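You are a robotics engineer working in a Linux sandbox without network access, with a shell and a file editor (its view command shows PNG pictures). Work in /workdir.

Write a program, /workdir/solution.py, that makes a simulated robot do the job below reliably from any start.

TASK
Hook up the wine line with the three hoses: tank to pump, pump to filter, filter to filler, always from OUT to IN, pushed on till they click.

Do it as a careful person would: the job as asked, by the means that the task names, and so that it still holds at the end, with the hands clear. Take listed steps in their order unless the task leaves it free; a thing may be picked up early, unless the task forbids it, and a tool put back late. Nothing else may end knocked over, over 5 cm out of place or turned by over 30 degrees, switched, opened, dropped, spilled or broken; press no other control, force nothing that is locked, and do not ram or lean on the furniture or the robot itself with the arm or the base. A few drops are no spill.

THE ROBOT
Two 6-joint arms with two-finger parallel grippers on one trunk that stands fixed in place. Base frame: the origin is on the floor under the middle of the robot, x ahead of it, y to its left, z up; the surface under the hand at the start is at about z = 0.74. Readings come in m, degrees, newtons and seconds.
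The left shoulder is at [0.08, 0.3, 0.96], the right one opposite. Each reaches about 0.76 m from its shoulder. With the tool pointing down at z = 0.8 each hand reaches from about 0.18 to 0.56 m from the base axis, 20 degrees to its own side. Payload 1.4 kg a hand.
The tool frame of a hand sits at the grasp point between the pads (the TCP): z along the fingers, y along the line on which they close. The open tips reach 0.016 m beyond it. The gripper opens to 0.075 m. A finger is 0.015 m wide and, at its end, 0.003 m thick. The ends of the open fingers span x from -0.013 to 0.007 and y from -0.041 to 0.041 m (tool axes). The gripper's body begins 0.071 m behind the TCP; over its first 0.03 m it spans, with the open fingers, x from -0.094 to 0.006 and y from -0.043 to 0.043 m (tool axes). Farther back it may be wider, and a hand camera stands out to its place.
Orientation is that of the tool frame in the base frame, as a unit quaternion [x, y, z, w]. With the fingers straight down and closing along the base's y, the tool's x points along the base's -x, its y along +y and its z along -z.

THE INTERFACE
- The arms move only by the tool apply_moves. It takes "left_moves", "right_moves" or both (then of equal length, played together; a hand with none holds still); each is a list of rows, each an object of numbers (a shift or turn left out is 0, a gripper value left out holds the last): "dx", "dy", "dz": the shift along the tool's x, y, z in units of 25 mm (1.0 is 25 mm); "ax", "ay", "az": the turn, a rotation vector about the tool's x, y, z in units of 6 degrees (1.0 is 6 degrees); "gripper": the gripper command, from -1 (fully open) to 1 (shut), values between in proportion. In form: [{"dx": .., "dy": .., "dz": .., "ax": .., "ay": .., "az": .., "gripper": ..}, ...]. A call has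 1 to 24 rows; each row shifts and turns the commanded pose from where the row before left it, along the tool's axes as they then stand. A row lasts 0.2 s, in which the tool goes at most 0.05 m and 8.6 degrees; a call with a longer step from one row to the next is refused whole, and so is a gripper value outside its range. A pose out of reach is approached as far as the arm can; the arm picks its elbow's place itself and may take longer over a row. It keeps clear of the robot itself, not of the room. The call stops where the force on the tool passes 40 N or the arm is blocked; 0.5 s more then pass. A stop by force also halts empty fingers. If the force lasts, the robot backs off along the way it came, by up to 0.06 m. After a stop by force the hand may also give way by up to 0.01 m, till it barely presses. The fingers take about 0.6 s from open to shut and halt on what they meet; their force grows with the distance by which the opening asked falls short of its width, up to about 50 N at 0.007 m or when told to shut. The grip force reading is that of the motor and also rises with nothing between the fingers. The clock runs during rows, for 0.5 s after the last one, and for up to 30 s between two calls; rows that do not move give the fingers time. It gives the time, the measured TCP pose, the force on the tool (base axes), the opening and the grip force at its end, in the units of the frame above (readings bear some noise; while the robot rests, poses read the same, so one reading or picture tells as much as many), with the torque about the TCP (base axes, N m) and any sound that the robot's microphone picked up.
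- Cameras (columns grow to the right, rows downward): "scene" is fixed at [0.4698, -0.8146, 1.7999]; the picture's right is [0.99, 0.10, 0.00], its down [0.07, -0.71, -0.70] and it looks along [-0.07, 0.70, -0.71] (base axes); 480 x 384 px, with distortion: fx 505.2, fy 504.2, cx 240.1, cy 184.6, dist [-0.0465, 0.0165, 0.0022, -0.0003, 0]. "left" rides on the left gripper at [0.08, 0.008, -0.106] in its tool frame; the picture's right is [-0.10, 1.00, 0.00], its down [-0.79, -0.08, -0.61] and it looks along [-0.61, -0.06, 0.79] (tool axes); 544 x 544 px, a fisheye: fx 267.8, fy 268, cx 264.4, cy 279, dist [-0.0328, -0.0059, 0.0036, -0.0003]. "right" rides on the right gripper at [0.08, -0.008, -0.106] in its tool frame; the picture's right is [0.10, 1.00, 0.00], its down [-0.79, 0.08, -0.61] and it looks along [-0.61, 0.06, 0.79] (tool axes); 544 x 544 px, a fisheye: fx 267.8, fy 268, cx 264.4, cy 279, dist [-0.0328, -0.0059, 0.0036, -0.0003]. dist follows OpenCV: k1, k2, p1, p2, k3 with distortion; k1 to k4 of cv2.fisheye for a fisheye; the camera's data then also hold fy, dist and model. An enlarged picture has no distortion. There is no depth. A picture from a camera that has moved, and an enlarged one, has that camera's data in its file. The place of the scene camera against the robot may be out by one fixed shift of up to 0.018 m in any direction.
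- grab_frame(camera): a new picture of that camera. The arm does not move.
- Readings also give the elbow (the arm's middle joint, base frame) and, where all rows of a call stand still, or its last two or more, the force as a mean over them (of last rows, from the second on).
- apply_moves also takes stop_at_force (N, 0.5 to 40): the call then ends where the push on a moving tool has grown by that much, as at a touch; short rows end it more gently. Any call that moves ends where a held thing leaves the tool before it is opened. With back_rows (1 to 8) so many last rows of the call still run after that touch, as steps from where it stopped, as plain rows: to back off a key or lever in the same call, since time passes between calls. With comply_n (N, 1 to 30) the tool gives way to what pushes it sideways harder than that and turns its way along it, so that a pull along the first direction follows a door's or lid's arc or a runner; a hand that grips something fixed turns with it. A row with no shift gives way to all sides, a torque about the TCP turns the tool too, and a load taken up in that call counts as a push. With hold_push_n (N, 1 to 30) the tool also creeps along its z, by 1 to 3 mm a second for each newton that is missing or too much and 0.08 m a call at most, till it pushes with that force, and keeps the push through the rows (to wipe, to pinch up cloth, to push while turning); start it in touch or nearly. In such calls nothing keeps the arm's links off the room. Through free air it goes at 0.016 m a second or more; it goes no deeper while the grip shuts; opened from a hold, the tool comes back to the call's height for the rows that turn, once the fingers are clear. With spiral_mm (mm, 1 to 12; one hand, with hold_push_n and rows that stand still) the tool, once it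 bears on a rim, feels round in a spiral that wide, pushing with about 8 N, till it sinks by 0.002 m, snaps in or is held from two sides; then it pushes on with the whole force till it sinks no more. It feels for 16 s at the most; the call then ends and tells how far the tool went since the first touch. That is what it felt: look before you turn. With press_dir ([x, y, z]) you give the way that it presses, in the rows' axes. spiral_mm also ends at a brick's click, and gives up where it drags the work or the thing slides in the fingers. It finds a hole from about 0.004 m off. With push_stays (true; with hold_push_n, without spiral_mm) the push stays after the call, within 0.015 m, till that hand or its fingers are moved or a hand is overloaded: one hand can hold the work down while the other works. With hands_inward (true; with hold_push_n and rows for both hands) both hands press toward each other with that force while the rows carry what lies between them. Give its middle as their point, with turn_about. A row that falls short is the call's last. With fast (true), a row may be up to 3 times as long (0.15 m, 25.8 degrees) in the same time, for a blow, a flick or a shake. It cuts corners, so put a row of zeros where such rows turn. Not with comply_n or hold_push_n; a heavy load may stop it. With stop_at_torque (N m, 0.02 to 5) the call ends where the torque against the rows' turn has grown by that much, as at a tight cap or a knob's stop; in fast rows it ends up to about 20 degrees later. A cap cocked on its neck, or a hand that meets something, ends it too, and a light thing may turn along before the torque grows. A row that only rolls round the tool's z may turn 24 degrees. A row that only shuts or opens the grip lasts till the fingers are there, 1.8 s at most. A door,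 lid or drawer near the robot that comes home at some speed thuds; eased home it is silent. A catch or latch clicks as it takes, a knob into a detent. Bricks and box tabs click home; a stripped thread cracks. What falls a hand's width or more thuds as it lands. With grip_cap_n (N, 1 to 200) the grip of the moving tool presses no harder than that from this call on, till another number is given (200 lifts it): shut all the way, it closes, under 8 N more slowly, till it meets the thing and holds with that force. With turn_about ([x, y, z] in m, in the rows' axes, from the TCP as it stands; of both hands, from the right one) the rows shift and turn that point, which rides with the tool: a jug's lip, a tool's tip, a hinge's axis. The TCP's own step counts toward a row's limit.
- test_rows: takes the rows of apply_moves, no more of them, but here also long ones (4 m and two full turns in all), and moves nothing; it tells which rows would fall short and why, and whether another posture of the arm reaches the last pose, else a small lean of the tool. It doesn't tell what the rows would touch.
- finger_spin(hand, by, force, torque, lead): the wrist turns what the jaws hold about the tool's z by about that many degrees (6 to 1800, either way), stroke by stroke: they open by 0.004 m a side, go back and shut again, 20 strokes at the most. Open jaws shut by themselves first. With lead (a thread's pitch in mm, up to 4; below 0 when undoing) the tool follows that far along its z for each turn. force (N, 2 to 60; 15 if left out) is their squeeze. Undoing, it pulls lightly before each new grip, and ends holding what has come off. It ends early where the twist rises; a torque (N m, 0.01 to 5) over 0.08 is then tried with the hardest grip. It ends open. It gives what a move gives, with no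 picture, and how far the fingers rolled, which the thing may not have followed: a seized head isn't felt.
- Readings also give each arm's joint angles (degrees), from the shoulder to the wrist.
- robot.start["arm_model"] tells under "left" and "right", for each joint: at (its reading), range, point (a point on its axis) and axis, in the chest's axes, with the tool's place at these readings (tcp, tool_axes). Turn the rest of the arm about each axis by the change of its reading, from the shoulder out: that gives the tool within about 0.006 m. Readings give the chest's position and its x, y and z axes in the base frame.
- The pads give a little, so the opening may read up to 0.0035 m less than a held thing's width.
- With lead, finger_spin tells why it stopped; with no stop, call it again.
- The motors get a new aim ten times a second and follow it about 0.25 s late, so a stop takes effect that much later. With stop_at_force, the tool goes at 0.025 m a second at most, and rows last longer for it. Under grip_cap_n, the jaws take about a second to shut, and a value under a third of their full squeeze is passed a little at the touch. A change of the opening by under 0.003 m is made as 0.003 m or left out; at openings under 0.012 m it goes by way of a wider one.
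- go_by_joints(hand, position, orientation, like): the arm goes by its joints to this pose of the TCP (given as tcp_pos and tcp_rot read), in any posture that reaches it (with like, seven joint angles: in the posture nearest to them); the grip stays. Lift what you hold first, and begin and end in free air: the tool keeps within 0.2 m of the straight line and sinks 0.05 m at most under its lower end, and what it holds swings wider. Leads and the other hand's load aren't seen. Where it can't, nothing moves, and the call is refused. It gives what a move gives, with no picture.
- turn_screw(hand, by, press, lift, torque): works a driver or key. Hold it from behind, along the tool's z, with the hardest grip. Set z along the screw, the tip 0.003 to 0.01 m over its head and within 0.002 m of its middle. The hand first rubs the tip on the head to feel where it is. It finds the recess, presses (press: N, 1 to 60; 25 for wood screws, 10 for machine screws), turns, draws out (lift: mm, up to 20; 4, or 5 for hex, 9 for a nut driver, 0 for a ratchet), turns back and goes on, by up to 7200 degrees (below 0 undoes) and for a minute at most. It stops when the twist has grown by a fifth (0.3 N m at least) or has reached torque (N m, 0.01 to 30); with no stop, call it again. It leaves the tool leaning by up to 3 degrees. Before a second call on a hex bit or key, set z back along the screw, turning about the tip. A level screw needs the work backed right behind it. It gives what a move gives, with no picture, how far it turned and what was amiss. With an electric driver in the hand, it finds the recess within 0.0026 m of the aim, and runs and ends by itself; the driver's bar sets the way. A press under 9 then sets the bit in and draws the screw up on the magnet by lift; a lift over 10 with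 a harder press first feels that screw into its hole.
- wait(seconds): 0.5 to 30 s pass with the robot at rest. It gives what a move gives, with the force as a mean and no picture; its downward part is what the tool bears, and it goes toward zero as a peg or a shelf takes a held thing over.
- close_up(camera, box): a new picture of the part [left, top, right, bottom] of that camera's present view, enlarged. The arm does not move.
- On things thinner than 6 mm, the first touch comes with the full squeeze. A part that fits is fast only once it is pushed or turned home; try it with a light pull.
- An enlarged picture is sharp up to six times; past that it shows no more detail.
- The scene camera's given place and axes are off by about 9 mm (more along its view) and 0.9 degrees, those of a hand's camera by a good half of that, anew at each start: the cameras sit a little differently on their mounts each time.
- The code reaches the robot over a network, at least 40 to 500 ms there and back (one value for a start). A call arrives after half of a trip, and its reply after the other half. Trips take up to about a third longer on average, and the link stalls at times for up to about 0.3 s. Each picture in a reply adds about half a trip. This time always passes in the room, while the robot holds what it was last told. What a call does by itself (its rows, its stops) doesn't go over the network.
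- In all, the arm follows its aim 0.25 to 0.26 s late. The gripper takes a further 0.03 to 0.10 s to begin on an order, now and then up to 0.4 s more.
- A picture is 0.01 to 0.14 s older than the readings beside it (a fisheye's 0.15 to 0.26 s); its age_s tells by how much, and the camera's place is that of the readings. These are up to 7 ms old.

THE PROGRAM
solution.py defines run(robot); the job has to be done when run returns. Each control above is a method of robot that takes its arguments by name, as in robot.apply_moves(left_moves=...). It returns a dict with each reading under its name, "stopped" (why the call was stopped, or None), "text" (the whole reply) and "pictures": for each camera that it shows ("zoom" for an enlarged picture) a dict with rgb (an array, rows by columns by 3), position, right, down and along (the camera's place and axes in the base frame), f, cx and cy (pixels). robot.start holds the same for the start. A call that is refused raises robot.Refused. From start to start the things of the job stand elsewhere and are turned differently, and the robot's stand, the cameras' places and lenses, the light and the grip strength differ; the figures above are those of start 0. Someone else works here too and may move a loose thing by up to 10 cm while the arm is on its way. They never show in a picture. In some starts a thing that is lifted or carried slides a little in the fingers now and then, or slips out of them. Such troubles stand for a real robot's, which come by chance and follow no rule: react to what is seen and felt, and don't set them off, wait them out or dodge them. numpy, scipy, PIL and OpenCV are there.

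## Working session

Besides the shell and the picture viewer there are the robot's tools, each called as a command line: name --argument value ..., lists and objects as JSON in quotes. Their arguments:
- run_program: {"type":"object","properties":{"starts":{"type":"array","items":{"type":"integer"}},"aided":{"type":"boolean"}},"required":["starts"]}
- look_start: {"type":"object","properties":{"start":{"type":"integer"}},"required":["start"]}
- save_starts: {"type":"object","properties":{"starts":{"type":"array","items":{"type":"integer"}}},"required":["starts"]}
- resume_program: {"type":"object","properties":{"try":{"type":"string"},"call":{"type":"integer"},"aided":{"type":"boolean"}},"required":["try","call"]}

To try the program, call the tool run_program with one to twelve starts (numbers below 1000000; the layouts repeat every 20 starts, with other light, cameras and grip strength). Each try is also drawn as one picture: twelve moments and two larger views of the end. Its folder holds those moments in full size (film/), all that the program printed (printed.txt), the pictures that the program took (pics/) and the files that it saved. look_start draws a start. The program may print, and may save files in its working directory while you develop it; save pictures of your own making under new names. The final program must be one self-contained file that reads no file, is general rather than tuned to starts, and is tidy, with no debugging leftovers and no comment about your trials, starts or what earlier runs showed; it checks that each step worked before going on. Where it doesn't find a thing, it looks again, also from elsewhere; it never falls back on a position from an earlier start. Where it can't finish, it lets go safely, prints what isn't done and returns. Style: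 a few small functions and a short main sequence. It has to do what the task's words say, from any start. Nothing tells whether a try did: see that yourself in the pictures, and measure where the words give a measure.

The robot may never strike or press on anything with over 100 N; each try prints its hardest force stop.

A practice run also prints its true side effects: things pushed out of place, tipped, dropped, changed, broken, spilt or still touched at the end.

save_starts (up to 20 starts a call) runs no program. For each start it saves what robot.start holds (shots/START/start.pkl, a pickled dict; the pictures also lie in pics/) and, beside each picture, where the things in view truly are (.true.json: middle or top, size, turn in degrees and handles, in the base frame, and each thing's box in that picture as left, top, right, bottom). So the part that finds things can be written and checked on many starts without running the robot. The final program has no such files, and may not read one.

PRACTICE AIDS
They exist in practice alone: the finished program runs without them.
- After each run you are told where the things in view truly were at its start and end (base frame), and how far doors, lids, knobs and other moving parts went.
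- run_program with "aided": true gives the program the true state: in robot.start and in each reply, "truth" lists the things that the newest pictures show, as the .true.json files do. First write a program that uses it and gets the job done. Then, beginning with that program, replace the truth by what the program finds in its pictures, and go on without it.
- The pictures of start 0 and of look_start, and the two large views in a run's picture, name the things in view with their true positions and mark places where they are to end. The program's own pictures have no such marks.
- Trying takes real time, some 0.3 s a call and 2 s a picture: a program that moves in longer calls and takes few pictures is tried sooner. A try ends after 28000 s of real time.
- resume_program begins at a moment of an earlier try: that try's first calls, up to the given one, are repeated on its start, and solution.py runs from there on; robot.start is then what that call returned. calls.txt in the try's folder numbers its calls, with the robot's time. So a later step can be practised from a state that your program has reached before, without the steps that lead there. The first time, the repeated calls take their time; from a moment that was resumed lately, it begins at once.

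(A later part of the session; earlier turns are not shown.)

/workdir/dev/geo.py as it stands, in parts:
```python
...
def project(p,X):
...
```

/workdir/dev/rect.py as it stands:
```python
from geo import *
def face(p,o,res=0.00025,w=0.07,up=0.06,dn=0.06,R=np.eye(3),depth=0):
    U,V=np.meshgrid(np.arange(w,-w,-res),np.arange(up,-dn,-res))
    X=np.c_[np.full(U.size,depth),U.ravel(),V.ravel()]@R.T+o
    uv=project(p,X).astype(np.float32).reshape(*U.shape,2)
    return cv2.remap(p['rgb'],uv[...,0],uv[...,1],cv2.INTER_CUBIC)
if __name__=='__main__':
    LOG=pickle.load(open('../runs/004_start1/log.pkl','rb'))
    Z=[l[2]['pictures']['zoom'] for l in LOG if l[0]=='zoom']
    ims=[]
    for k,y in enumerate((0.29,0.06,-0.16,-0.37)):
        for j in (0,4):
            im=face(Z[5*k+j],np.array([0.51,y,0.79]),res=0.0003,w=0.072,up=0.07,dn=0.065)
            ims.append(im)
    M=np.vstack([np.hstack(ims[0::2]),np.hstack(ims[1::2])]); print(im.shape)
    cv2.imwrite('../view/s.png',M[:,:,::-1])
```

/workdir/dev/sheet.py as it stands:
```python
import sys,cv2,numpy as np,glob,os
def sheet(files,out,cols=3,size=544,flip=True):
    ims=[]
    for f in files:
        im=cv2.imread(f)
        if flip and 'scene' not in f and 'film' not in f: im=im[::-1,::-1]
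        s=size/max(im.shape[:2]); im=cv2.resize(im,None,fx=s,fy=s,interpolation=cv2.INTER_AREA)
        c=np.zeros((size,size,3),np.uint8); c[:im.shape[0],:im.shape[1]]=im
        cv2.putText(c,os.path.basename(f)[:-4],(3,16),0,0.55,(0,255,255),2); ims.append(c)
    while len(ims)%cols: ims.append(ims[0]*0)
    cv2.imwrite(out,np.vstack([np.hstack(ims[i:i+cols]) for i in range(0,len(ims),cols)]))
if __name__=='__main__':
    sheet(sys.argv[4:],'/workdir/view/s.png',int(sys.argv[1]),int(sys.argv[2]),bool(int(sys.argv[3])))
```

run_program --starts '[1]' --aided true

```text
start 1: the program ran to its end; ended at 26 s after 35 calls; force stops 0; side effects: wl hose0 a is still touched; picture: runs/005_start1/film.png
truly, at the start (base frame, m): wine hose middle [0.315, 0.252, 0.745]; hose coupling middle [0.433, 0.326, 0.749], turned -95.0 degrees; hose coupling middle [0.418, 0.157, 0.749], turned -95.0 degrees; wine hose middle [0.257, -0.017, 0.744]; hose coupling middle [0.319, 0.109, 0.749], turned -64.0 degrees; hose coupling middle [0.395, -0.043, 0.749], turned -64.0 degrees; wine hose middle [0.236, -0.248, 0.744]; hose coupling middle [0.355, -0.176, 0.749], turned -96.0 degrees; hose coupling middle [0.338, -0.344, 0.749], turned -96.0 degrees
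truly, at the end (base frame, m): wine hose middle [0.326, 0.237, 0.757]; hose coupling middle [0.455, 0.285, 0.787], turned -95.0 degrees; hose coupling middle [0.418, 0.156, 0.749], turned -92.0 degrees; wine hose middle [0.257, -0.017, 0.744]; hose coupling middle [0.319, 0.109, 0.749], turned -64.0 degrees; hose coupling middle [0.395, -0.043, 0.749], turned -64.0 degrees; wine hose middle [0.236, -0.248, 0.744]; hose coupling middle [0.355, -0.176, 0.749], turned -96.0 degrees; hose coupling middle [0.338, -0.344, 0.749], turned -96.0 degrees
p [410.46273256 235.67829186] [412.91561213 234.91883759] 81.0
tip [0.00216811 0.00101651 0.02040378]
fit [0.44090874 0.32635129 0.75451709] [ 0.99939378 -0.01524201  0.03130109] 0.37276662779683534
left go [0.4263 0.3256 0.7907] err mm [-0.9 -0.2  0.2] deg [ 0.    0.36 -0.36] F [0.8, 1.6, 1.5] stop None pics [] t 5.7 0.7
fit [0.44118265 0.32646251 0.75547124] [ 0.99933703 -0.01427314  0.03349301] 0.4225630165350367
left go [0.4266 0.3257 0.7641] err mm [-0.7 -0.4  0.1] deg [ 0.01  0.49 -0.42] F [-2.6, 0.0, 2.5] stop None pics [] t 7.9 0.9
left go [0.4266 0.3257 0.7641] err mm [-0.4 -0.4  0.4] deg [ 0.17  0.12 -0.22] F [1.6, 1.4, 0.8] stop None pics [] t 10.4 1.8
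clock: 10.4
left_tcp_pos: [0.4262, 0.3253, 0.7645]
left_tcp_rot: [0.009, 0.928, -0.002, 0.373]
left_ft_force: [1.6, 1.4, 0.8]
left_mean force: [0.56, 0.95, 1.52]
left_moment: [-0.03, 0.06, -0.05]
left_grip_width: 0.0168
left_finger_force: 60.1
left_joint angles: [-5.3, 24.9, 0.0, 145.0, -33.6, 85.7, -4.8]
left_elbow: [0.1909, 0.3119, 1.1989]
right_tcp_pos: [0.4002, -0.2994, 0.8844]
right_tcp_rot: [-0.002, 1.0, 0.003, 0.004]
right_ft_force: [-1.3, 0.0, -0.5]
right_mean force: [-0.08, -0.36, 0.32]
right_moment: [0.03, 0.02, -0.02]
right_grip_width: 0.0749
right_finger_force: 0.1
right_joint angles: [0.0, 27.1, 0.0, 92.8, 59.7, 89.7, -0.3]
right_elbow: [0.1999, -0.3001, 1.1951]
left joints allow a turn about the tool's z of: [110.0, -120.0]
chest position: [0.0001, -0.0001, 0.96]
chest axes: [[1.0, 0.0, 0.0], [0.0, 1.0, 0.0], [0.0, 0.0, 1.0]]
left go [0.4066 0.3257 0.8091] err mm [-0.2  0.8 -0.5] deg [ 0.26 -0.13  0.18] F [2.8, 0.0, -3.2] stop None pics [] t 12.3 2.2
in hand [-0.02578283 -0.00532521  0.04542885] [-0.69002643 -0.24207737  0.68210121] 1.3175694234366855 0.0168
right go [ 0.42 -0.1   0.9 ] err mm [ 0.2 -1.6  0. ] deg [-0.3  -0.07 -0.31] F [-6.6, -2.6, -1.7] stop None pics [] t 16.4 3.3
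right go [0.4  0.02 0.86] err mm [-2.2 -1.   2.4] deg [0.05 0.34 0.26] F [-5.7, -4.4, 0.7] stop None pics [] t 18.0 1.7
left go [0.43  0.283 0.8  ] err mm [0.4 0.7 1.4] deg [ 0.34 -0.2  -0.24] F [-3.4, 1.5, 0.5] stop None pics [] t 19.4 2.2
left go [0.45  0.283 0.79 ] err mm [-1.3  0.4 -0.6] deg [ 0.34  0.42 -0.24] F [-3.3, 0.6, 1.9] stop None pics [] t 21.1 2.2
left go [0.45  0.283 0.775] err mm [-1.1  0.4  0.3] deg [ 0.34  0.42 -0.24] F [0.0, 0.0, 3.0] stop None pics [] t 22.9 2.0
left go [0.45  0.283 0.805] err mm [-0.7 -0.2 -1.2] deg [ 0.34  0.16 -0.24] F [1.6, 0.0, -3.1] stop None pics [] t 24.9 2.6
```

```bash
cd /workdir; grep -E "^(tip|fit|in hand|left go|left_grip|left_finger|Trace|.*Error)" runs/005_start1/printed.txt; python3 dev/sheet.py 4 450 1 $(ls runs/005_start1/pics/*zoom.png | grep -v 000_)
```

```text
left go [0.413 0.326 0.849] err mm [-0.9  0.1 -0.9] deg [-0.13  0.49  0.27] F [4.4, -0.1, -1.3] stop None pics [] t 1.9 1.0
left go [0.428 0.326 0.794] err mm [-1.6  0.3  0. ] deg [-0.05  0.38  0.06] F [-1.9, -1.1, 3.0] stop None pics [] t 3.2 0.7
tip [130.41828788 259.01055452] [146.57312183 256.81772853] 79.0
tip [410.46273256 235.67829186] [412.91561213 234.91883759] 81.0
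tip [0.00216811 0.00101651 0.02040378]
fit [0.44090874 0.32635129 0.75451709] [ 0.99939378 -0.01524201  0.03130109] 0.37276662779683534
left go [0.4263 0.3256 0.7907] err mm [-0.9 -0.2  0.2] deg [ 0.    0.36 -0.36] F [0.8, 1.6, 1.5] stop None pics [] t 5.7 0.7
fit [0.44118265 0.32646251 0.75547124] [ 0.99933703 -0.01427314  0.03349301] 0.4225630165350367
left go [0.4266 0.3257 0.7641] err mm [-0.7 -0.4  0.1] deg [ 0.01  0.49 -0.42] F [-2.6, 0.0, 2.5] stop None pics [] t 7.9 0.9
left go [0.4266 0.3257 0.7641] err mm [-0.4 -0.4  0.4] deg [ 0.17  0.12 -0.22] F [1.6, 1.4, 0.8] stop None pics [] t 10.4 1.8
left_grip_width: 0.0168
left_finger_force: 60.1
left go [0.4066 0.3257 0.8091] err mm [-0.2  0.8 -0.5] deg [ 0.26 -0.13  0.18] F [2.8, 0.0, -3.2] stop None pics [] t 12.3 2.2
in hand [-0.02578283 -0.00532521  0.04542885] [-0.69002643 -0.24207737  0.68210121] 1.3175694234366855 0.0168
left go [0.43  0.283 0.8  ] err mm [0.4 0.7 1.4] deg [ 0.34 -0.2  -0.24] F [-3.4, 1.5, 0.5] stop None pics [] t 19.4 2.2
left go [0.45  0.283 0.79 ] err mm [-1.3  0.4 -0.6] deg [ 0.34  0.42 -0.24] F [-3.3, 0.6, 1.9] stop None pics [] t 21.1 2.2
left go [0.45  0.283 0.775] err mm [-1.1  0.4  0.3] deg [ 0.34  0.42 -0.24] F [0.0, 0.0, 3.0] stop None pics [] t 22.9 2.0
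left go [0.45  0.283 0.805] err mm [-0.7 -0.2 -1.2] deg [ 0.34  0.16 -0.24] F [1.6, 0.0, -3.1] stop None pics [] t 24.9 2.6
```

View /workdir/view/s.png

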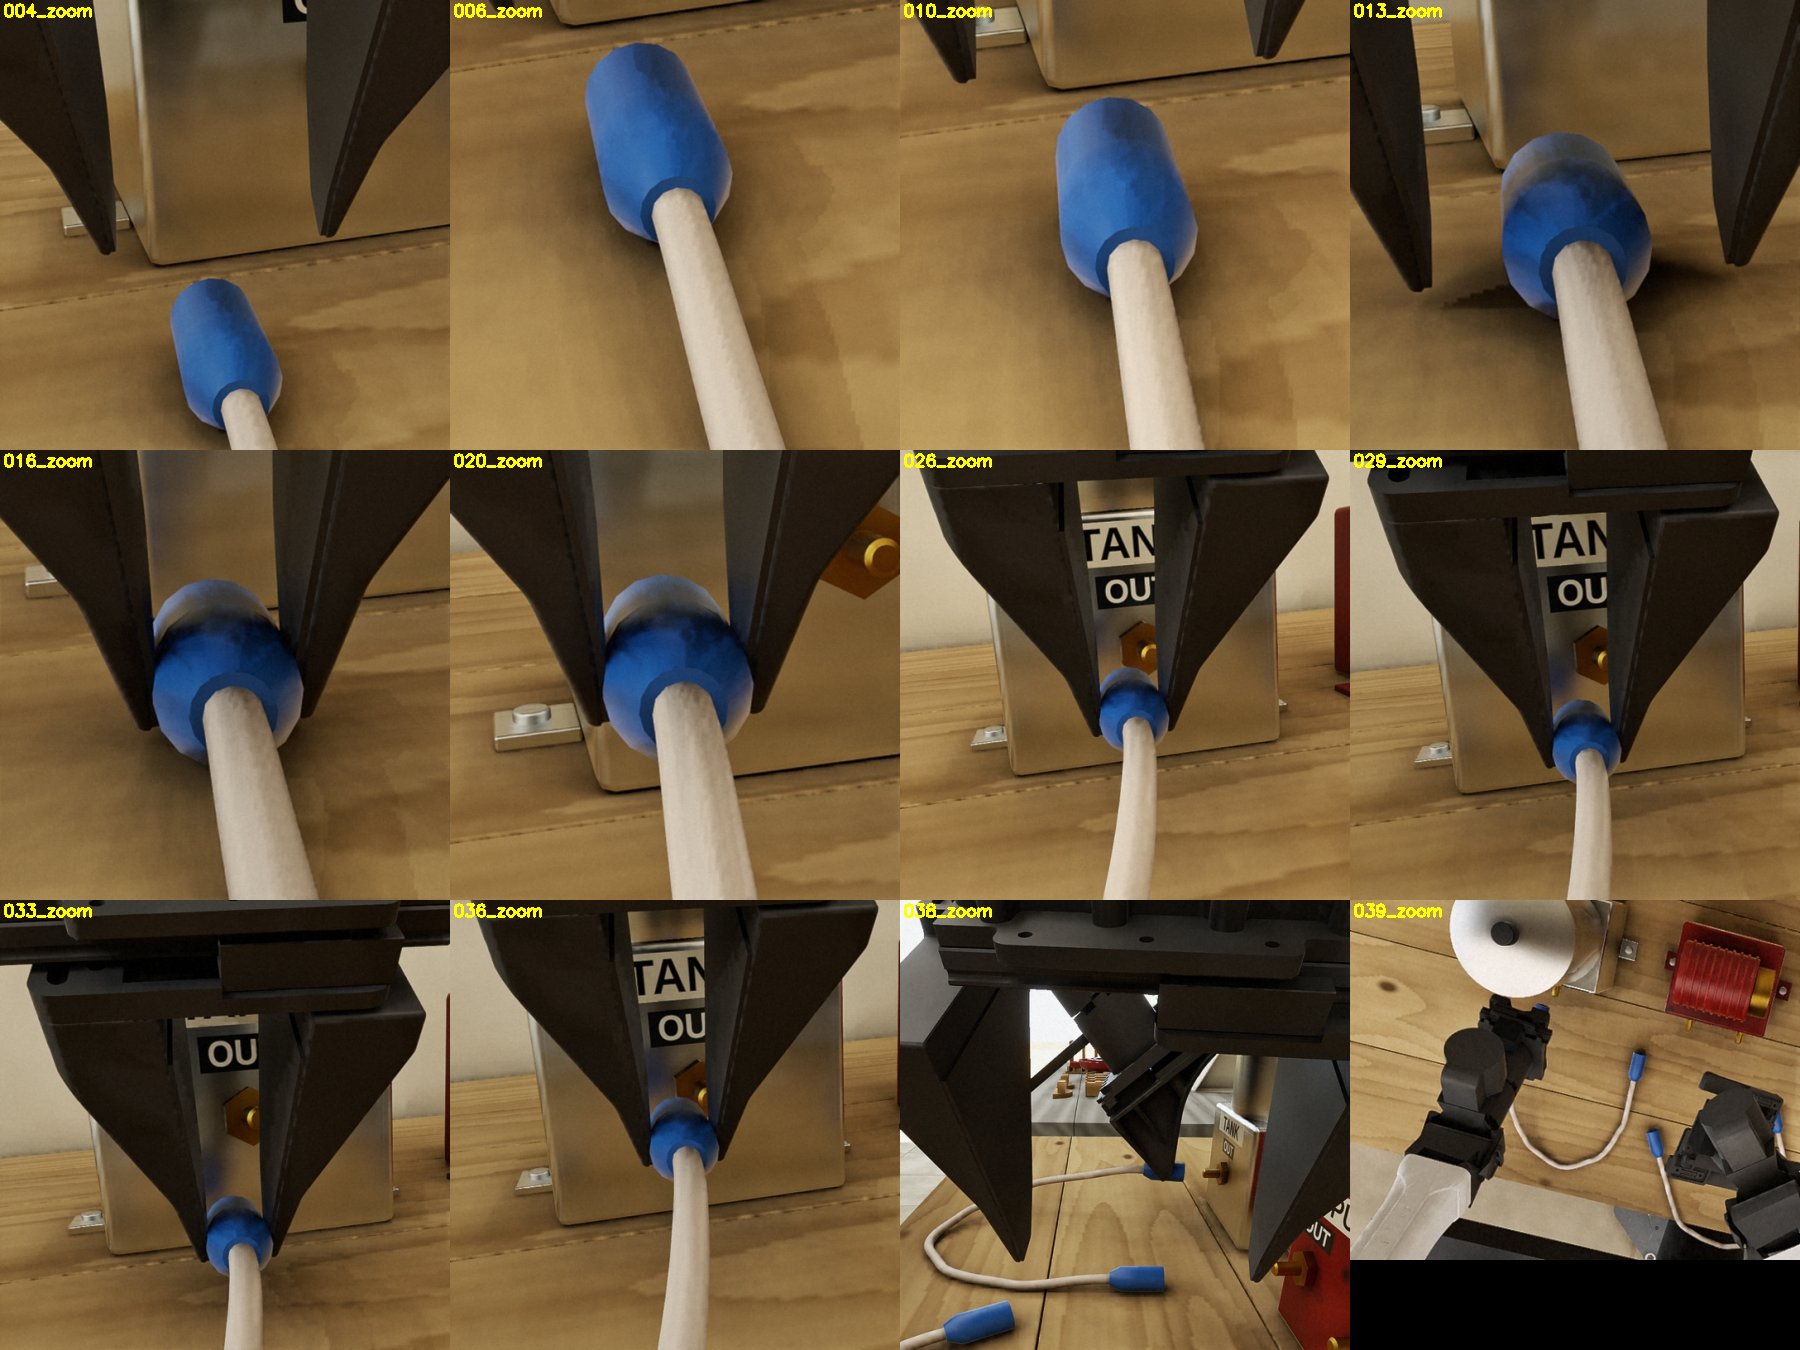

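```bash
cd /workdir/dev; cat > ba.py <<'EOF'
from geo import *
from rect import face
from scipy.optimize import least_squares
np.set_printoptions(suppress=True,precision=2,linewidth=200)
LOG=pickle.load(open('../runs/004_start1/log.pkl','rb'))
Z=[l[2]['pictures']['zoom'] for l in LOG if l[0]=='zoom'][:20]
names=['ww','w0','w1','bw','b0','b1','sp','nr','nh','tl','tr','bot']
g0=np.array([34.3,34,50.5,16.7,18,30.6,32.7,11,5,22,2.8,-46.])
def seg(a,b,pol,n=14):
    a,b=np.array(a,float),np.array(b,float); t=np.linspace(.1,.9,n)[:,None]
    return a+t*(b-a),np.tile((b-a)/np.linalg.norm(b-a),(n,1)),np.full(n,pol)
def poly(pts,pol,n=14): return [seg(pts[i],pts[(i+1)%len(pts)],pol,n) for i in range(len(pts))]
def rectm(y,w,z0,z1,pol): return poly([(0,y-w,z0),(0,y+w,z0),(0,y+w,z1),(0,y-w,z1)],pol)
def model(k,g,tip=True):
    G=dict(zip(names,g)); S=[]
    S+=rectm(0,G['ww'],G['w0'],G['w1'],0)
    for y in ([0] if k in (0,3) else [-G['sp'],G['sp']]):
        S+=rectm(y,G['bw'],G['b0'],G['b1'],0)
        S+=poly([(-G['nh'],y+G['nr']*np.sin(a),G['nr']*np.cos(a)) for a in np.radians(np.arange(0,360,60))],0,5)
    return [np.concatenate(x) for x in zip(*S)]
def world(x,o,P): return (P@Rot.from_rotvec(np.radians(x[3:])).as_matrix().T+x[:3])/1000+o
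def search(p,q,q2,reach):
    e=q2-q; n=np.c_[e[:,1],-e[:,0]]/np.linalg.norm(e,axis=1)[:,None]
    off=np.arange(-reach,reach+.01,0.1); P=q[:,None]+n[:,None]*off[None,:,None]
    f=cv2.GaussianBlur((p['rgb']/255.).astype(np.float32)**2.2,(0,0),0.8)
    v=cv2.remap(f,P[...,0].astype(np.float32),P[...,1].astype(np.float32),cv2.INTER_CUBIC)
    from scipy.ndimage import gaussian_filter1d
    g=np.linalg.norm(gaussian_filter1d(v,4,axis=1,order=1),axis=2)*10; k=g.argmax(1)
    return q+n*off[k][:,None],n,(g.max(1)>0.004)&(k>4)&(k<len(off)-5)
def templ(k,res):
    T=np.full((int(70/res),int(110/res)),[.45,.2,.75,.15][k],np.float32)
    px=lambda y,z:(int((55-y)/res),int((55-z)/res))
    cv2.rectangle(T,px(34.3,50.5),px(-34.3,34),.8,-1); cv2.rectangle(T,px(24,48),px(-24,37),.5,-1)
    for y in ([0] if k in (0,3) else [-32.7,32.7]):
        cv2.rectangle(T,px(y+16.7,30.6),px(y-16.7,18),.1,-1); cv2.rectangle(T,px(y+9,28.5),px(y-9,20),.45,-1)
        cv2.circle(T,px(y,0),int(10/res),.3,-1)
    return T
X=[];O=[]
for i,p in enumerate(Z):
    k=i//5; o=np.array([0.51,(0.29,0.06,-0.16,-0.37)[k],0.79]); best=(-1,)
    for dx in np.arange(-20,21,4):
        for roll in np.arange(-7,7.1,1):
            R=Rot.from_euler('x',roll,degrees=True).as_matrix()
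            im=cv2.cvtColor(face(p,o+[dx/1000,0,0],0.0005,0.08,0.08,0.04,R),cv2.COLOR_RGB2GRAY).astype(np.float32)
            s=cv2.matchTemplate(im,templ(k,.5),cv2.TM_CCOEFF_NORMED); _,m,_,l=cv2.minMaxLoc(s)
            if m>best[0]: best=(m,np.r_[np.array([dx,0,0])+R@[0,80-l[0]*.5-55,80-l[1]*.5-55],roll,0,0])
    X.append(best[1]); O.append(o)
X=np.array(X); g=g0.copy()
for it,reach in enumerate((7,6,5,4,3,2.5,2,2)):
    obs=[]
    for i,p in enumerate(Z):
        P,T,_=model(i//5,g); obs.append(search(p,project(p,world(X[i],O[i],P)),project(p,world(X[i],O[i],P+T*.1)),reach))
    def ri(i,x,g):
        q,n,ok=obs[i]; return np.r_[((project(Z[i],world(x,O[i],model(i//5,g)[0]))-q)*n).sum(1)[ok],x[3:]/10]
    for i in range(20): X[i]=least_squares(lambda x:ri(i,x,g),X[i],loss='cauchy',f_scale=reach/6).x
    if it>=2:
        def full(v): return np.concatenate([ri(i,v[12+6*i:18+6*i],v[:12]) for i in range(20)]+[(v[:12]-g0)*np.r_[.01,.01,.01,.01,.01,.01,100,.01,.01,1,1,1]])
        from scipy.sparse import lil_matrix
        ns=[obs[i][2].sum()+3 for i in range(20)]; Sp=lil_matrix((sum(ns)+12,132)); Sp[:,:12]=1
        for i in range(20): Sp[sum(ns[:i]):sum(ns[:i+1]),12+6*i:18+6*i]=1
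        r=least_squares(full,np.r_[g,X.ravel()],loss='cauchy',f_scale=reach/6,jac_sparsity=Sp,max_nfev=15,x_scale='jac'); g=r.x[:12]; X=r.x[12:].reshape(20,6)
        print(dict(zip(names,g.round(2).tolist())),np.median(abs(r.fun)))
print(X)
pickle.dump((X,O,g),open('ba.pkl','wb'))
ims=[]
for i,p in enumerate(Z):
    R=Rot.from_rotvec(np.radians(X[i,3:])).as_matrix(); im=face(p,O[i]+X[i,:3]/1000,0.00035,0.066,0.06,0.052,R)
    for y,z in model(i//5,g)[0][:,1:]: cv2.circle(im,(int((66-y)/.35+.5),int((60-z)/.35+.5)),0,(0,255,0),-1)
    ims.append(im)
cv2.imwrite('../view/s.png',np.vstack([np.hstack(ims[5*k:5*k+5]) for k in range(4)])[:,:,::-1])
EOF
time python3 ba.py
```

```text
{'ww': 34.54, 'w0': 33.79, 'w1': 50.62, 'bw': 16.84, 'b0': 17.4, 'b1': 30.36, 'sp': 32.65, 'nr': 11.09, 'nh': 4.71, 'tl': 22.0, 'tr': 2.8, 'bot': -46.0} 0.23278279785030376
{'ww': 34.68, 'w0': 33.68, 'w1': 50.55, 'bw': 16.89, 'b0': 17.26, 'b1': 30.24, 'sp': 32.71, 'nr': 11.03, 'nh': 4.8, 'tl': 22.0, 'tr': 2.8, 'bot': -46.0} 0.15683491459649349
{'ww': 34.77, 'w0': 33.59, 'w1': 50.48, 'bw': 16.92, 'b0': 17.17, 'b1': 30.15, 'sp': 32.77, 'nr': 10.99, 'nh': 4.98, 'tl': 22.0, 'tr': 2.8, 'bot': -46.0} 0.13147430797065093
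{'ww': 34.83, 'w0': 33.53, 'w1': 50.43, 'bw': 16.94, 'b0': 17.09, 'b1': 30.08, 'sp': 32.81, 'nr': 10.98, 'nh': 5.13, 'tl': 22.0, 'tr': 2.8, 'bot': -46.0} 0.11301201121781251
{'ww': 34.86, 'w0': 33.49, 'w1': 50.4, 'bw': 16.96, 'b0': 17.05, 'b1': 30.04, 'sp': 32.84, 'nr': 10.98, 'nh': 5.26, 'tl': 22.0, 'tr': 2.8, 'bot': -46.0} 0.09936624318694845
{'ww': 34.87, 'w0': 33.46, 'w1': 50.38, 'bw': 16.97, 'b0': 17.01, 'b1': 30.02, 'sp': 32.86, 'nr': 10.98, 'nh': 5.36, 'tl': 22.0, 'tr': 2.8, 'bot': -46.0} 0.09653562121601911
[[  9.2  -11.7   10.65  -0.85  -2.36   4.55]
 [  8.32 -15.98   8.49  -0.97  -2.6    4.84]
 [ 11.08 -12.49   3.64   0.68  -1.3    4.38]
 [  5.89 -13.91  11.85  -1.15  -3.86   4.48]
 [  7.86  -7.52  14.28  -1.06  -2.41   4.56]
 [  7.28   1.53  13.84  -3.55  -2.72   4.58]
 [  6.51  -0.25  11.05  -3.35  -2.74   4.49]
 [ 12.69   1.48  10.15  -2.    -2.35   4.75]
 [  3.75   1.09  11.7   -3.32  -4.09   3.8 ]
 [  4.24   3.11  17.95  -4.11  -2.57   4.17]
 [  3.1    5.62  12.68   1.96  -1.83  -0.64]
 [  2.05   5.36  10.66   1.8   -2.07  -0.39]
 [  3.14   8.88   8.61   1.89  -2.27  -0.49]
 [  3.45   5.89  12.86   1.4   -2.15  -0.4 ]
 [ -0.19   7.89  15.1    2.25  -1.29  -0.41]
 [  1.36   0.6   13.42  -1.2    6.4  -21.22]
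 [  2.93   3.66  10.48  -0.21  -2.3   -0.26]
 [  5.97   3.52  10.96  -0.1   -2.72  -0.78]
 [  1.98  -0.25   9.5   -0.89   2.5   -8.91]
 [  2.47   1.53  16.02  -0.51  -2.26  -0.13]]
real	1m10.932s
user	1m40.592s
sys	0m11.511s
```

View /workdir/view/s.png

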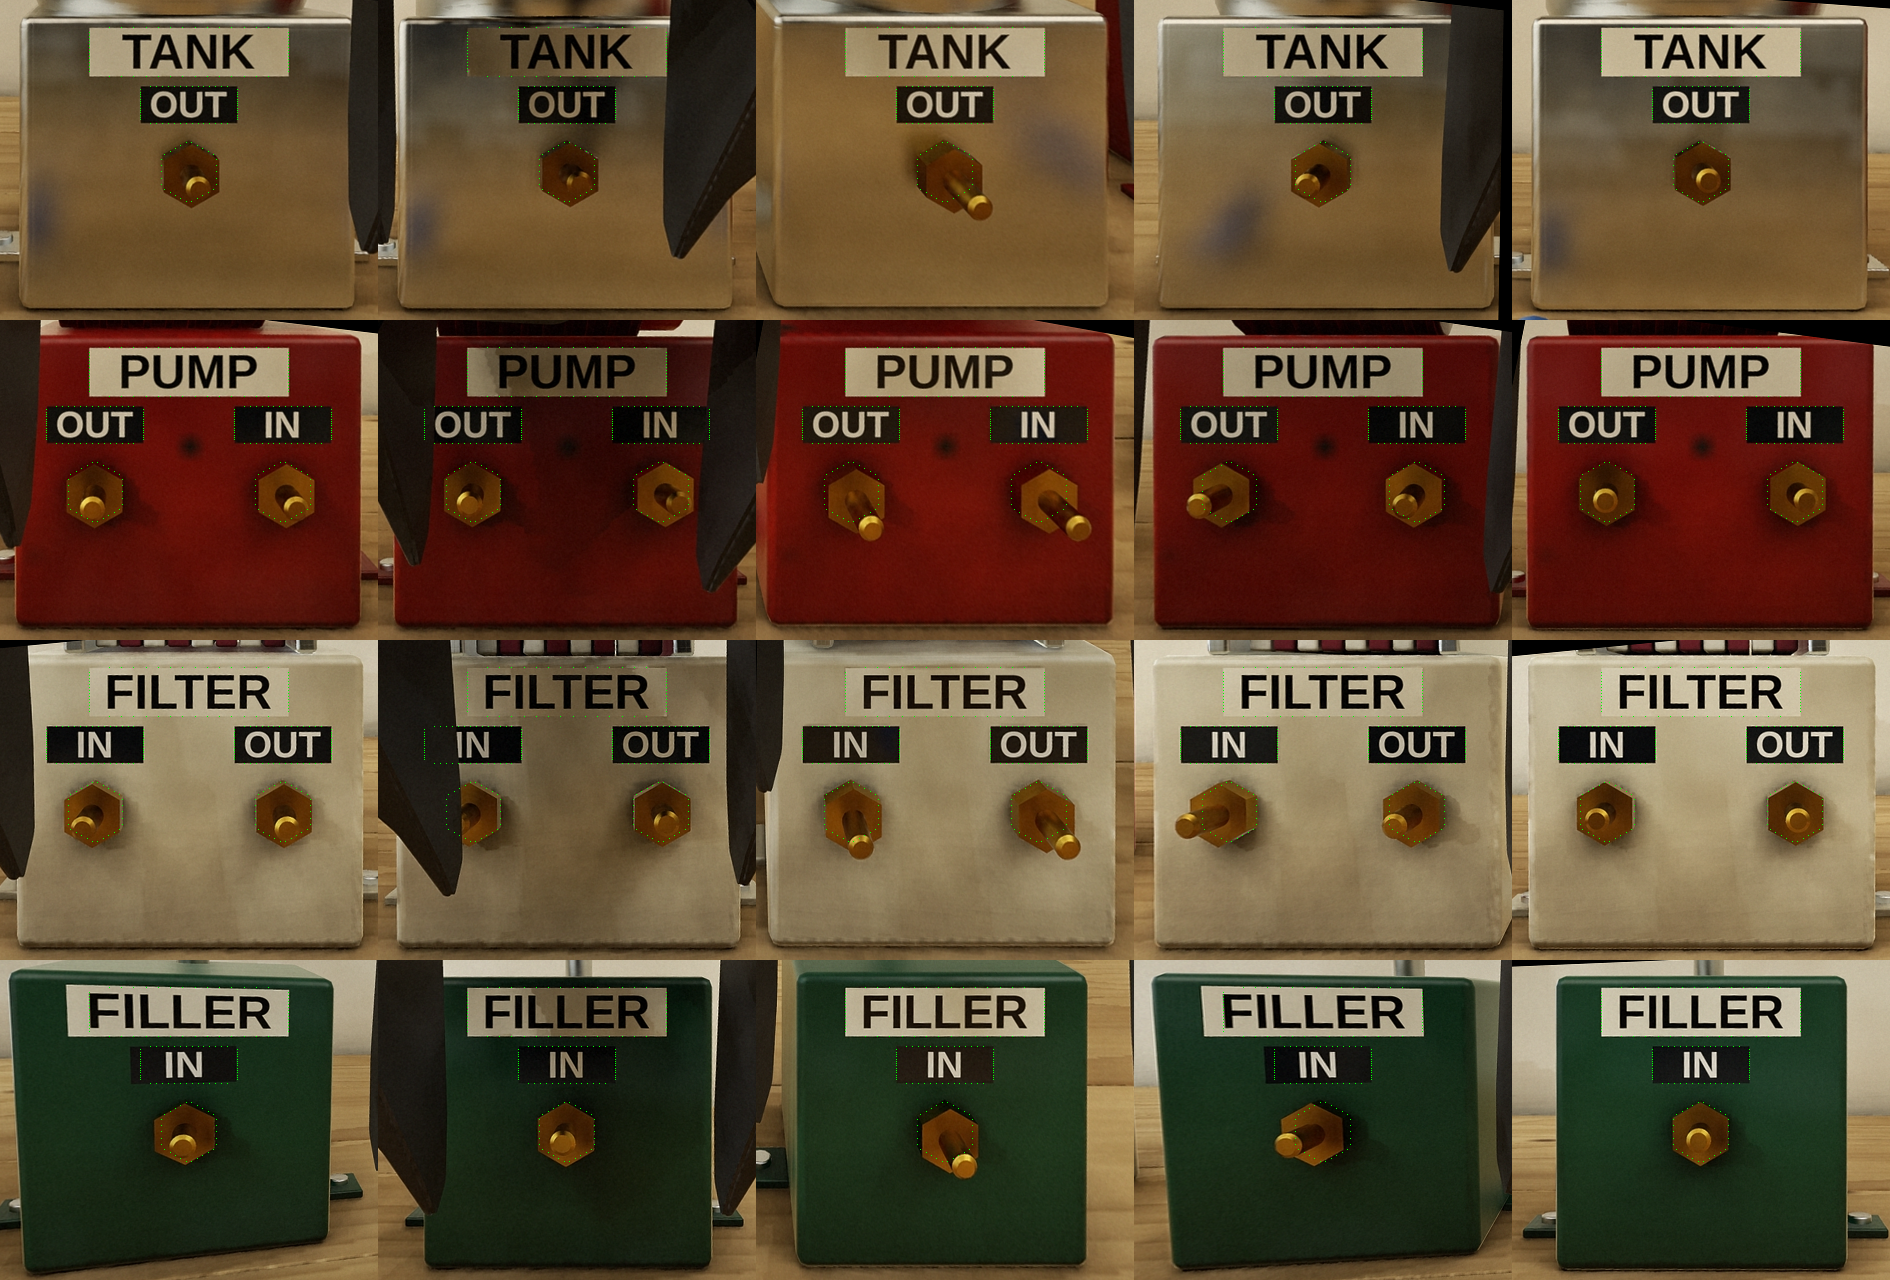

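```bash
cd /workdir/dev; fc-list 2>/dev/null | head -5; find / -name "*.ttf" -o -name "*.otf" 2>/dev/null | head; cat > ba2.py <<'EOF'
src=open('ba.py').read().split('X=[];O=[]')[0]; exec(src)
X,O,g=pickle.load(open('ba.pkl','rb'))
g=np.array([35,33.5,50.5,17,17,30,33,11,5.5,22,2.8,-46.])
good=[i for i in range(20) if i not in (15,18)]
for reach in (3,2,1.5):
    for i in good:
        p=Z[i]; P,T,_=model(i//5,g); q,n,ok=search(p,project(p,world(X[i],O[i],P)),project(p,world(X[i],O[i],P+T*.1)),reach)
        r=least_squares(lambda x:((project(p,world(x,O[i],P))-q)*n).sum(1)[ok],X[i],loss='cauchy',f_scale=.25); X[i]=r.x
        if reach==1.5: print(i,X[i],np.median(abs(r.fun)).round(3))
pickle.dump((X,O,g),open('ba2.pkl','wb'))
out=[]
for k in range(4):
    ims=[]
    for i in good:
        if i//5!=k or i%5==1: continue
        R=Rot.from_rotvec(np.radians(X[i,3:])).as_matrix(); ims.append(face(Z[i],O[i]+X[i,:3]/1000,0.00005,0.055,0.055,-0.012,R).astype(np.float32))
    out.append(np.mean(ims,0))
np.save('faces.npy',np.array(out))
cv2.imwrite('../view/s.png',cv2.resize(np.vstack([np.hstack(out[:2]),np.hstack(out[2:])]),None,fx=.4,fy=.4,interpolation=cv2.INTER_AREA)[:,:,::-1])
# nipple: rectify on planes in front of the face
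rows=[]
for d in (20,22,24):
    ims=[]
    for i,y in ((0,0),(2,0),(3,0),(7,-33),(8,33),(12,-33),(13,33),(17,0)):
        R=Rot.from_rotvec(np.radians(X[i,3:])).as_matrix(); im=face(Z[i],O[i]+X[i,:3]/1000+R@[-d/1000,y/1000,0],0.00008,0.008,0.008,0.008,R)
        for r in (3,4): cv2.circle(im,(100,100),int(r/.08),(0,255,0),1)
        ims.append(im)
    rows.append(np.hstack(ims))
cv2.imwrite('../view/t.png',np.vstack(rows)[:,:,::-1])
EOF
python3 ba2.py
```

```text
0 [ 10.   -11.78  10.49  -0.88  -1.93   4.13] 0.092
1 [  8.81 -16.03   8.46  -0.93  -2.3    4.71] 0.093
2 [ 11.83 -12.81   3.31   0.7   -1.36   4.39] 0.098
3 [  6.61 -13.66  11.79  -1.18  -3.76   4.59] 0.09
4 [ 8.73 -7.55 14.25 -1.04 -2.42  4.71] 0.1
5 [ 8.19  1.52 13.71 -3.53 -2.77  4.66] 0.104
6 [ 7.27 -0.27 11.03 -3.32 -2.96  4.67] 0.106
7 [13.45  1.22  9.86 -1.95 -2.48  4.84] 0.106
8 [ 4.52  1.38 11.64 -3.33 -4.31  3.69] 0.107
9 [ 5.44  3.11 17.93 -4.09 -2.95  4.3 ] 0.124
10 [ 4.    5.67 12.55  1.95 -1.87 -0.74] 0.092
11 [ 2.93  5.4  10.64  1.77 -2.46 -0.62] 0.096
12 [ 3.94  8.65  8.27  1.92 -2.31 -0.46] 0.1
13 [ 4.17  6.24 12.81  1.4  -2.28 -0.47] 0.102
14 [ 1.09  7.94 15.07  2.24 -1.81 -0.5 ] 0.099
16 [ 3.41  3.68 10.45 -0.22 -2.06 -0.2 ] 0.097
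17 [ 6.67  3.33 10.69 -0.06 -2.82 -0.68] 0.096
19 [ 3.23  1.56 15.98 -0.52 -2.03 -0.12] 0.096[ WARN:0@4.835] global loadsave.cpp:1063 imwrite_ Unsupported depth image for selected encoder is fallbacked to CV_8U.
```

View /workdir/view/s.png

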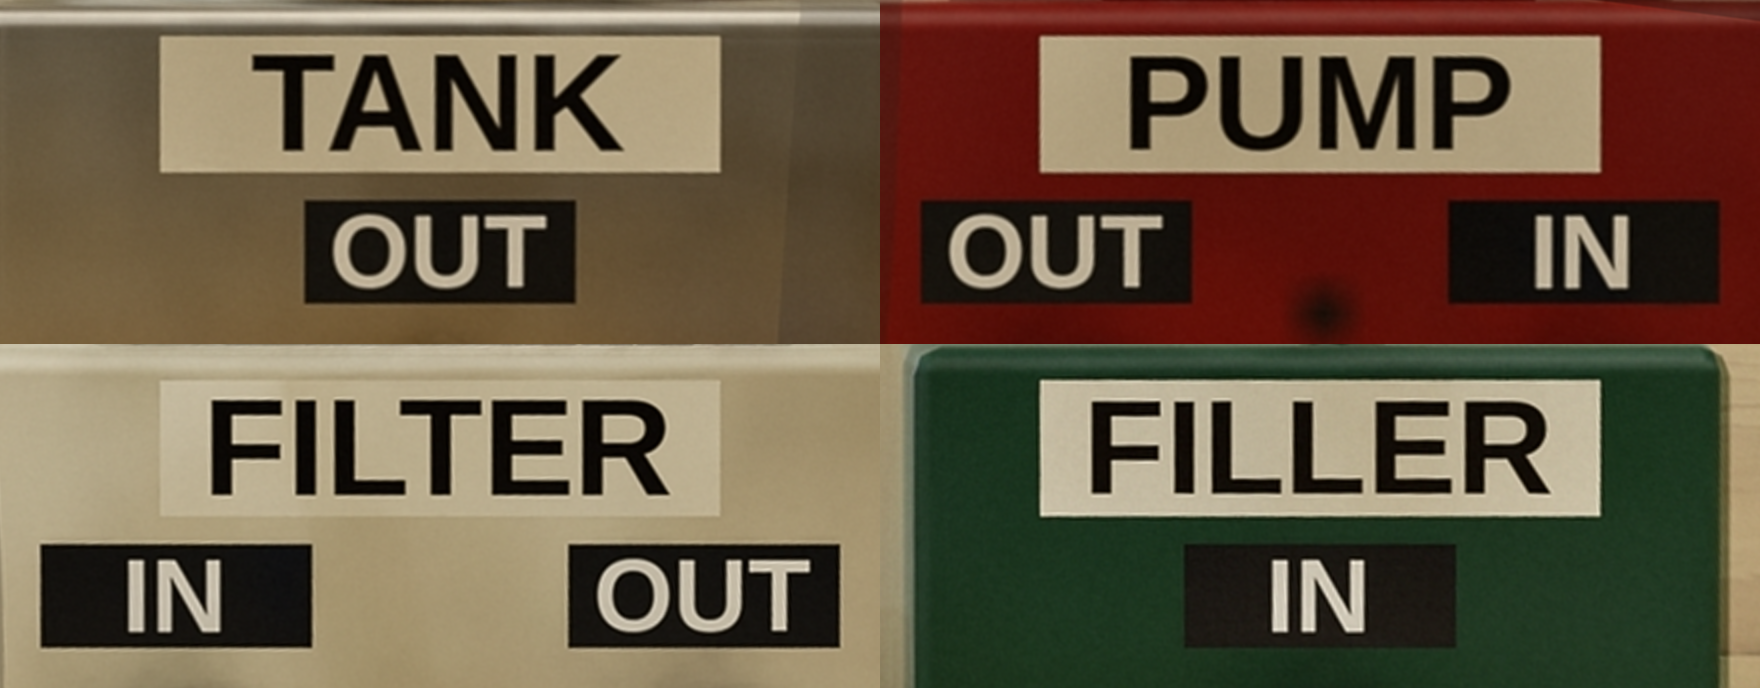

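View /workdir/view/t.png

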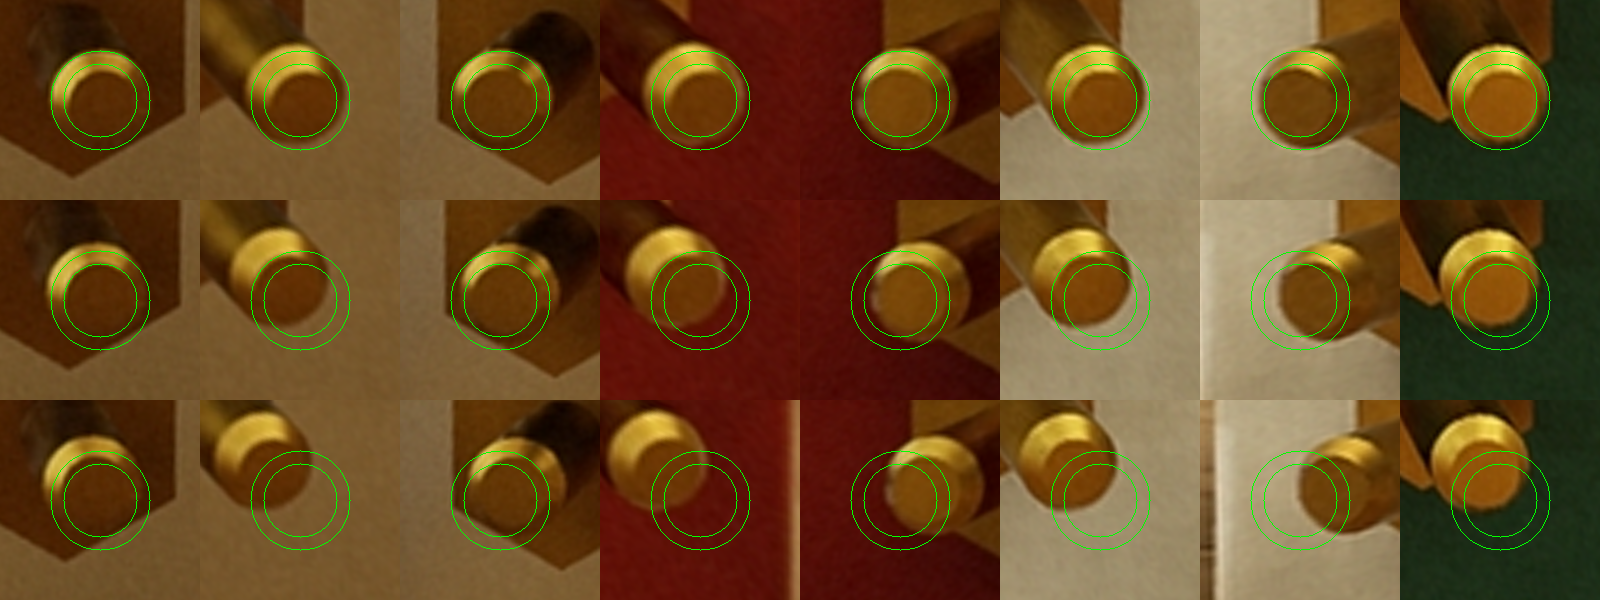

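```bash
cd /workdir/dev; cat > font.py <<'EOF'
import numpy as np, cv2
from scipy.optimize import minimize
from scipy import ndimage as ndi
G={
'T':[[773,1181,773,0,478,0,478,1181,23,1181,23,1409,1229,1409,1229,1181]],
'A':[[1133,0,1008,360,471,360,346,0,51,0,565,1409,913,1409,1425,0],[739,1185,537,582,942,582]],
'N':[[995,0,395,1060,399,0,137,0,137,1409,474,1409,1083,340,1079,1409,1341,1409,1341,0]],
'K':[[1112,0,606,647,432,514,432,0,137,0,137,1409,432,1409,432,770,1067,1409,1411,1409,809,813,1460,0]],
'P':[[1300,963,1238,715,1057,550,782,496,432,496,432,0,137,0,137,1409,800,1409,1080,1350,1255,1180],[1002,958,950,1110,770,1180,432,1180,432,723,770,723,945,790]],
'U':[[723,-25,400,35,190,225,123,528,123,1409,418,1409,418,530,497,290,731,205,974,295,1059,540,1059,1409,1354,1409,1354,530,1275,225,1050,35]],
'M':[[1307,0,1312,1120,958,0,748,0,394,1120,399,0,137,0,137,1409,532,1409,854,380,1176,1409,1569,1409,1569,0]],
'F':[[432,1181,432,745,1153,745,1153,517,432,517,432,0,137,0,137,1409,1176,1409,1176,1181]],
'I':[[137,0,137,1409,432,1409,432,0]],
'L':[[137,0,137,1409,432,1409,432,228,1188,228,1188,0]],
'E':[[137,0,137,1409,1245,1409,1245,1181,432,1181,432,827,1184,827,1184,599,432,599,432,228,1286,228,1286,0]],
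'R':[[1105,0,778,535,432,535,432,0,137,0,137,1409,870,1409,1160,1350,1330,1190,1370,989,1290,730,1056,592,1437,0],[1073,977,1020,1120,840,1180,432,1180,432,764,840,764,1020,830]],
'O':[[1515,711,1425,320,1173,60,793,-30,415,60,165,320,76,711,165,1100,415,1355,795,1440,1175,1355,1425,1100],[1212,711,1102,1075,795,1205,485,1075,375,711,487,340,793,205,1102,338]]}
F={}
for k,v in G.items():
    x0=min(v[0][0::2]); F[k]=[np.round((np.array(c).reshape(-1,2)-[x0,0])/14.09).astype(int) for c in v]
faces=np.load('faces.npy').mean(3)  # 0.05 mm/px, u=-55..55 to the right, z=55..12
def pts(letter):
    P=[];N=[]
    for j,c in enumerate(F[letter]):
        c=c.astype(float); a=cv2.contourArea(c.astype(np.float32),True)*(1 if j==0 else -1)
        for p,q in zip(c,np.roll(c,-1,0)):
            L=np.linalg.norm(q-p); t=(q-p)/L
            for s in np.arange(4,L-3,4): P.append(p+t*s); N.append(np.sign(a)*np.array([t[1],-t[0]]))
    return np.array(P),np.array(N)
W={'TANK':(0,0,[-23.5,-13.9,-0.8,11.2],36.2,11.8,1),'PUMP':(1,0,[-23.9,-12.6,-0.5,14],36.2,11.8,1),'FILTER':(2,0,[-28.7,-18,-13.2,-5,6.4,17.7],36.2,11.8,1),'FILLER':(3,0,[-28.5,-18,-13.2,-3.3,7,18.2],36.2,11.8,1),
 'OUT':(2,33,[-13.5,-3.3,5.6],19,9.1,-1),'IN':(2,-33,[-5.9,-2],19,9.1,-1)}
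vis=[]
for w,(k,u0,xs,base,cap,pol) in W.items():
    im=(faces[k]/255)**1.6; gx=ndi.gaussian_filter(im,3,order=(0,1)); gz=-ndi.gaussian_filter(im,3,order=(1,0))
    def score(v):
        s=0
        for l,x in zip(w,v[2:]):
            P,N=pts(l); u=u0+x+P[:,0]*v[1]/100; z=v[0]+P[:,1]*v[1]/100; c=[(55-z)/.05,(u+55)/.05]
            s+=pol*(ndi.map_coordinates(gx,c,order=1)*N[:,0]+ndi.map_coordinates(gz,c,order=1)*N[:,1]).sum()
        return -s
    v=np.r_[base,cap,xs]
    for _ in range(3):
        for j in range(len(v)):
            ds=np.arange(-.5,.51,.02); v[j]+=ds[np.argmin([score(v+np.eye(len(v))[j]*d) for d in ds])]
    print(w,v.round(2).tolist())
    o=cv2.cvtColor(faces[k].astype(np.uint8),cv2.COLOR_GRAY2BGR)
    for l,x in zip(w,v[2:]):
        for c in F[l]: cv2.polylines(o,[np.c_[(u0+x+c[:,0]*v[1]/100+55)/.05,(55-v[0]-c[:,1]*v[1]/100)/.05].round().astype(np.int32)],True,(0,0,255),2)
    cu=int((u0+55)/.05); vis.append(cv2.copyMakeBorder(o,0,0,300,300,0)[(60 if pol>0 else 450):(460 if pol>0 else 850),cu-350:cu+950])
cv2.imwrite('../view/s.png',cv2.resize(np.vstack([np.hstack(vis[i:i+2]) for i in (0,2,4)]),None,fx=.5,fy=.5,interpolation=cv2.INTER_AREA))
for k,v in F.items(): print(f'    "{k}": "'+'|'.join(' '.join(f'{x},{y}' for x,y in c) for c in v)+'",')
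EOF
python3 font.py
```

```text
TANK [36.14, 12.02, -23.48, -13.94, -0.7, 11.8]
PUMP [36.18, 11.86, -23.74, -12.54, -0.1, 14.1]
FILTER [36.1, 11.94, -28.56, -18.04, -13.2, -5.02, 6.44, 17.8]
FILLER [36.24, 11.62, -28.54, -18.2, -13.54, -3.4, 6.94, 18.14]
OUT [19.06, 8.94, -13.42, -3.1, 5.6]
IN [19.1, 8.86, -5.92, -2.18]
    "T": "53,84 53,0 32,0 32,84 0,84 0,100 86,100 86,84",
    "A": "77,0 68,26 30,26 21,0 0,0 36,100 61,100 98,0|49,84 34,41 63,41",
    "N": "61,0 18,75 19,0 0,0 0,100 24,100 67,24 67,100 85,100 85,0",
    "K": "69,0 33,46 21,36 21,0 0,0 0,100 21,100 21,55 66,100 90,100 48,58 94,0",
    "P": "83,68 78,51 65,39 46,35 21,35 21,0 0,0 0,100 47,100 67,96 79,84|61,68 58,79 45,84 21,84 21,51 45,51 57,56",
    "U": "43,-2 20,2 5,16 0,37 0,100 21,100 21,38 27,21 43,15 60,21 66,38 66,100 87,100 87,38 82,16 66,2",
    "M": "83,0 83,79 58,0 43,0 18,79 19,0 0,0 0,100 28,100 51,27 74,100 102,100 102,0",
    "F": "21,84 21,53 72,53 72,37 21,37 21,0 0,0 0,100 74,100 74,84",
    "I": "0,0 0,100 21,100 21,0",
    "L": "0,0 0,100 21,100 21,16 75,16 75,0",
    "E": "0,0 0,100 79,100 79,84 21,84 21,59 74,59 74,43 21,43 21,16 82,16 82,0",
    "R": "69,0 45,38 21,38 21,0 0,0 0,100 52,100 73,96 85,84 88,70 82,52 65,42 92,0|66,69 63,79 50,84 21,84 21,54 50,54 63,59",
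    "O": "102,50 96,23 78,4 51,-2 24,4 6,23 0,50 6,78 24,96 51,102 78,96 96,78|81,50 73,76 51,86 29,76 21,50 29,24 51,15 73,24",
```

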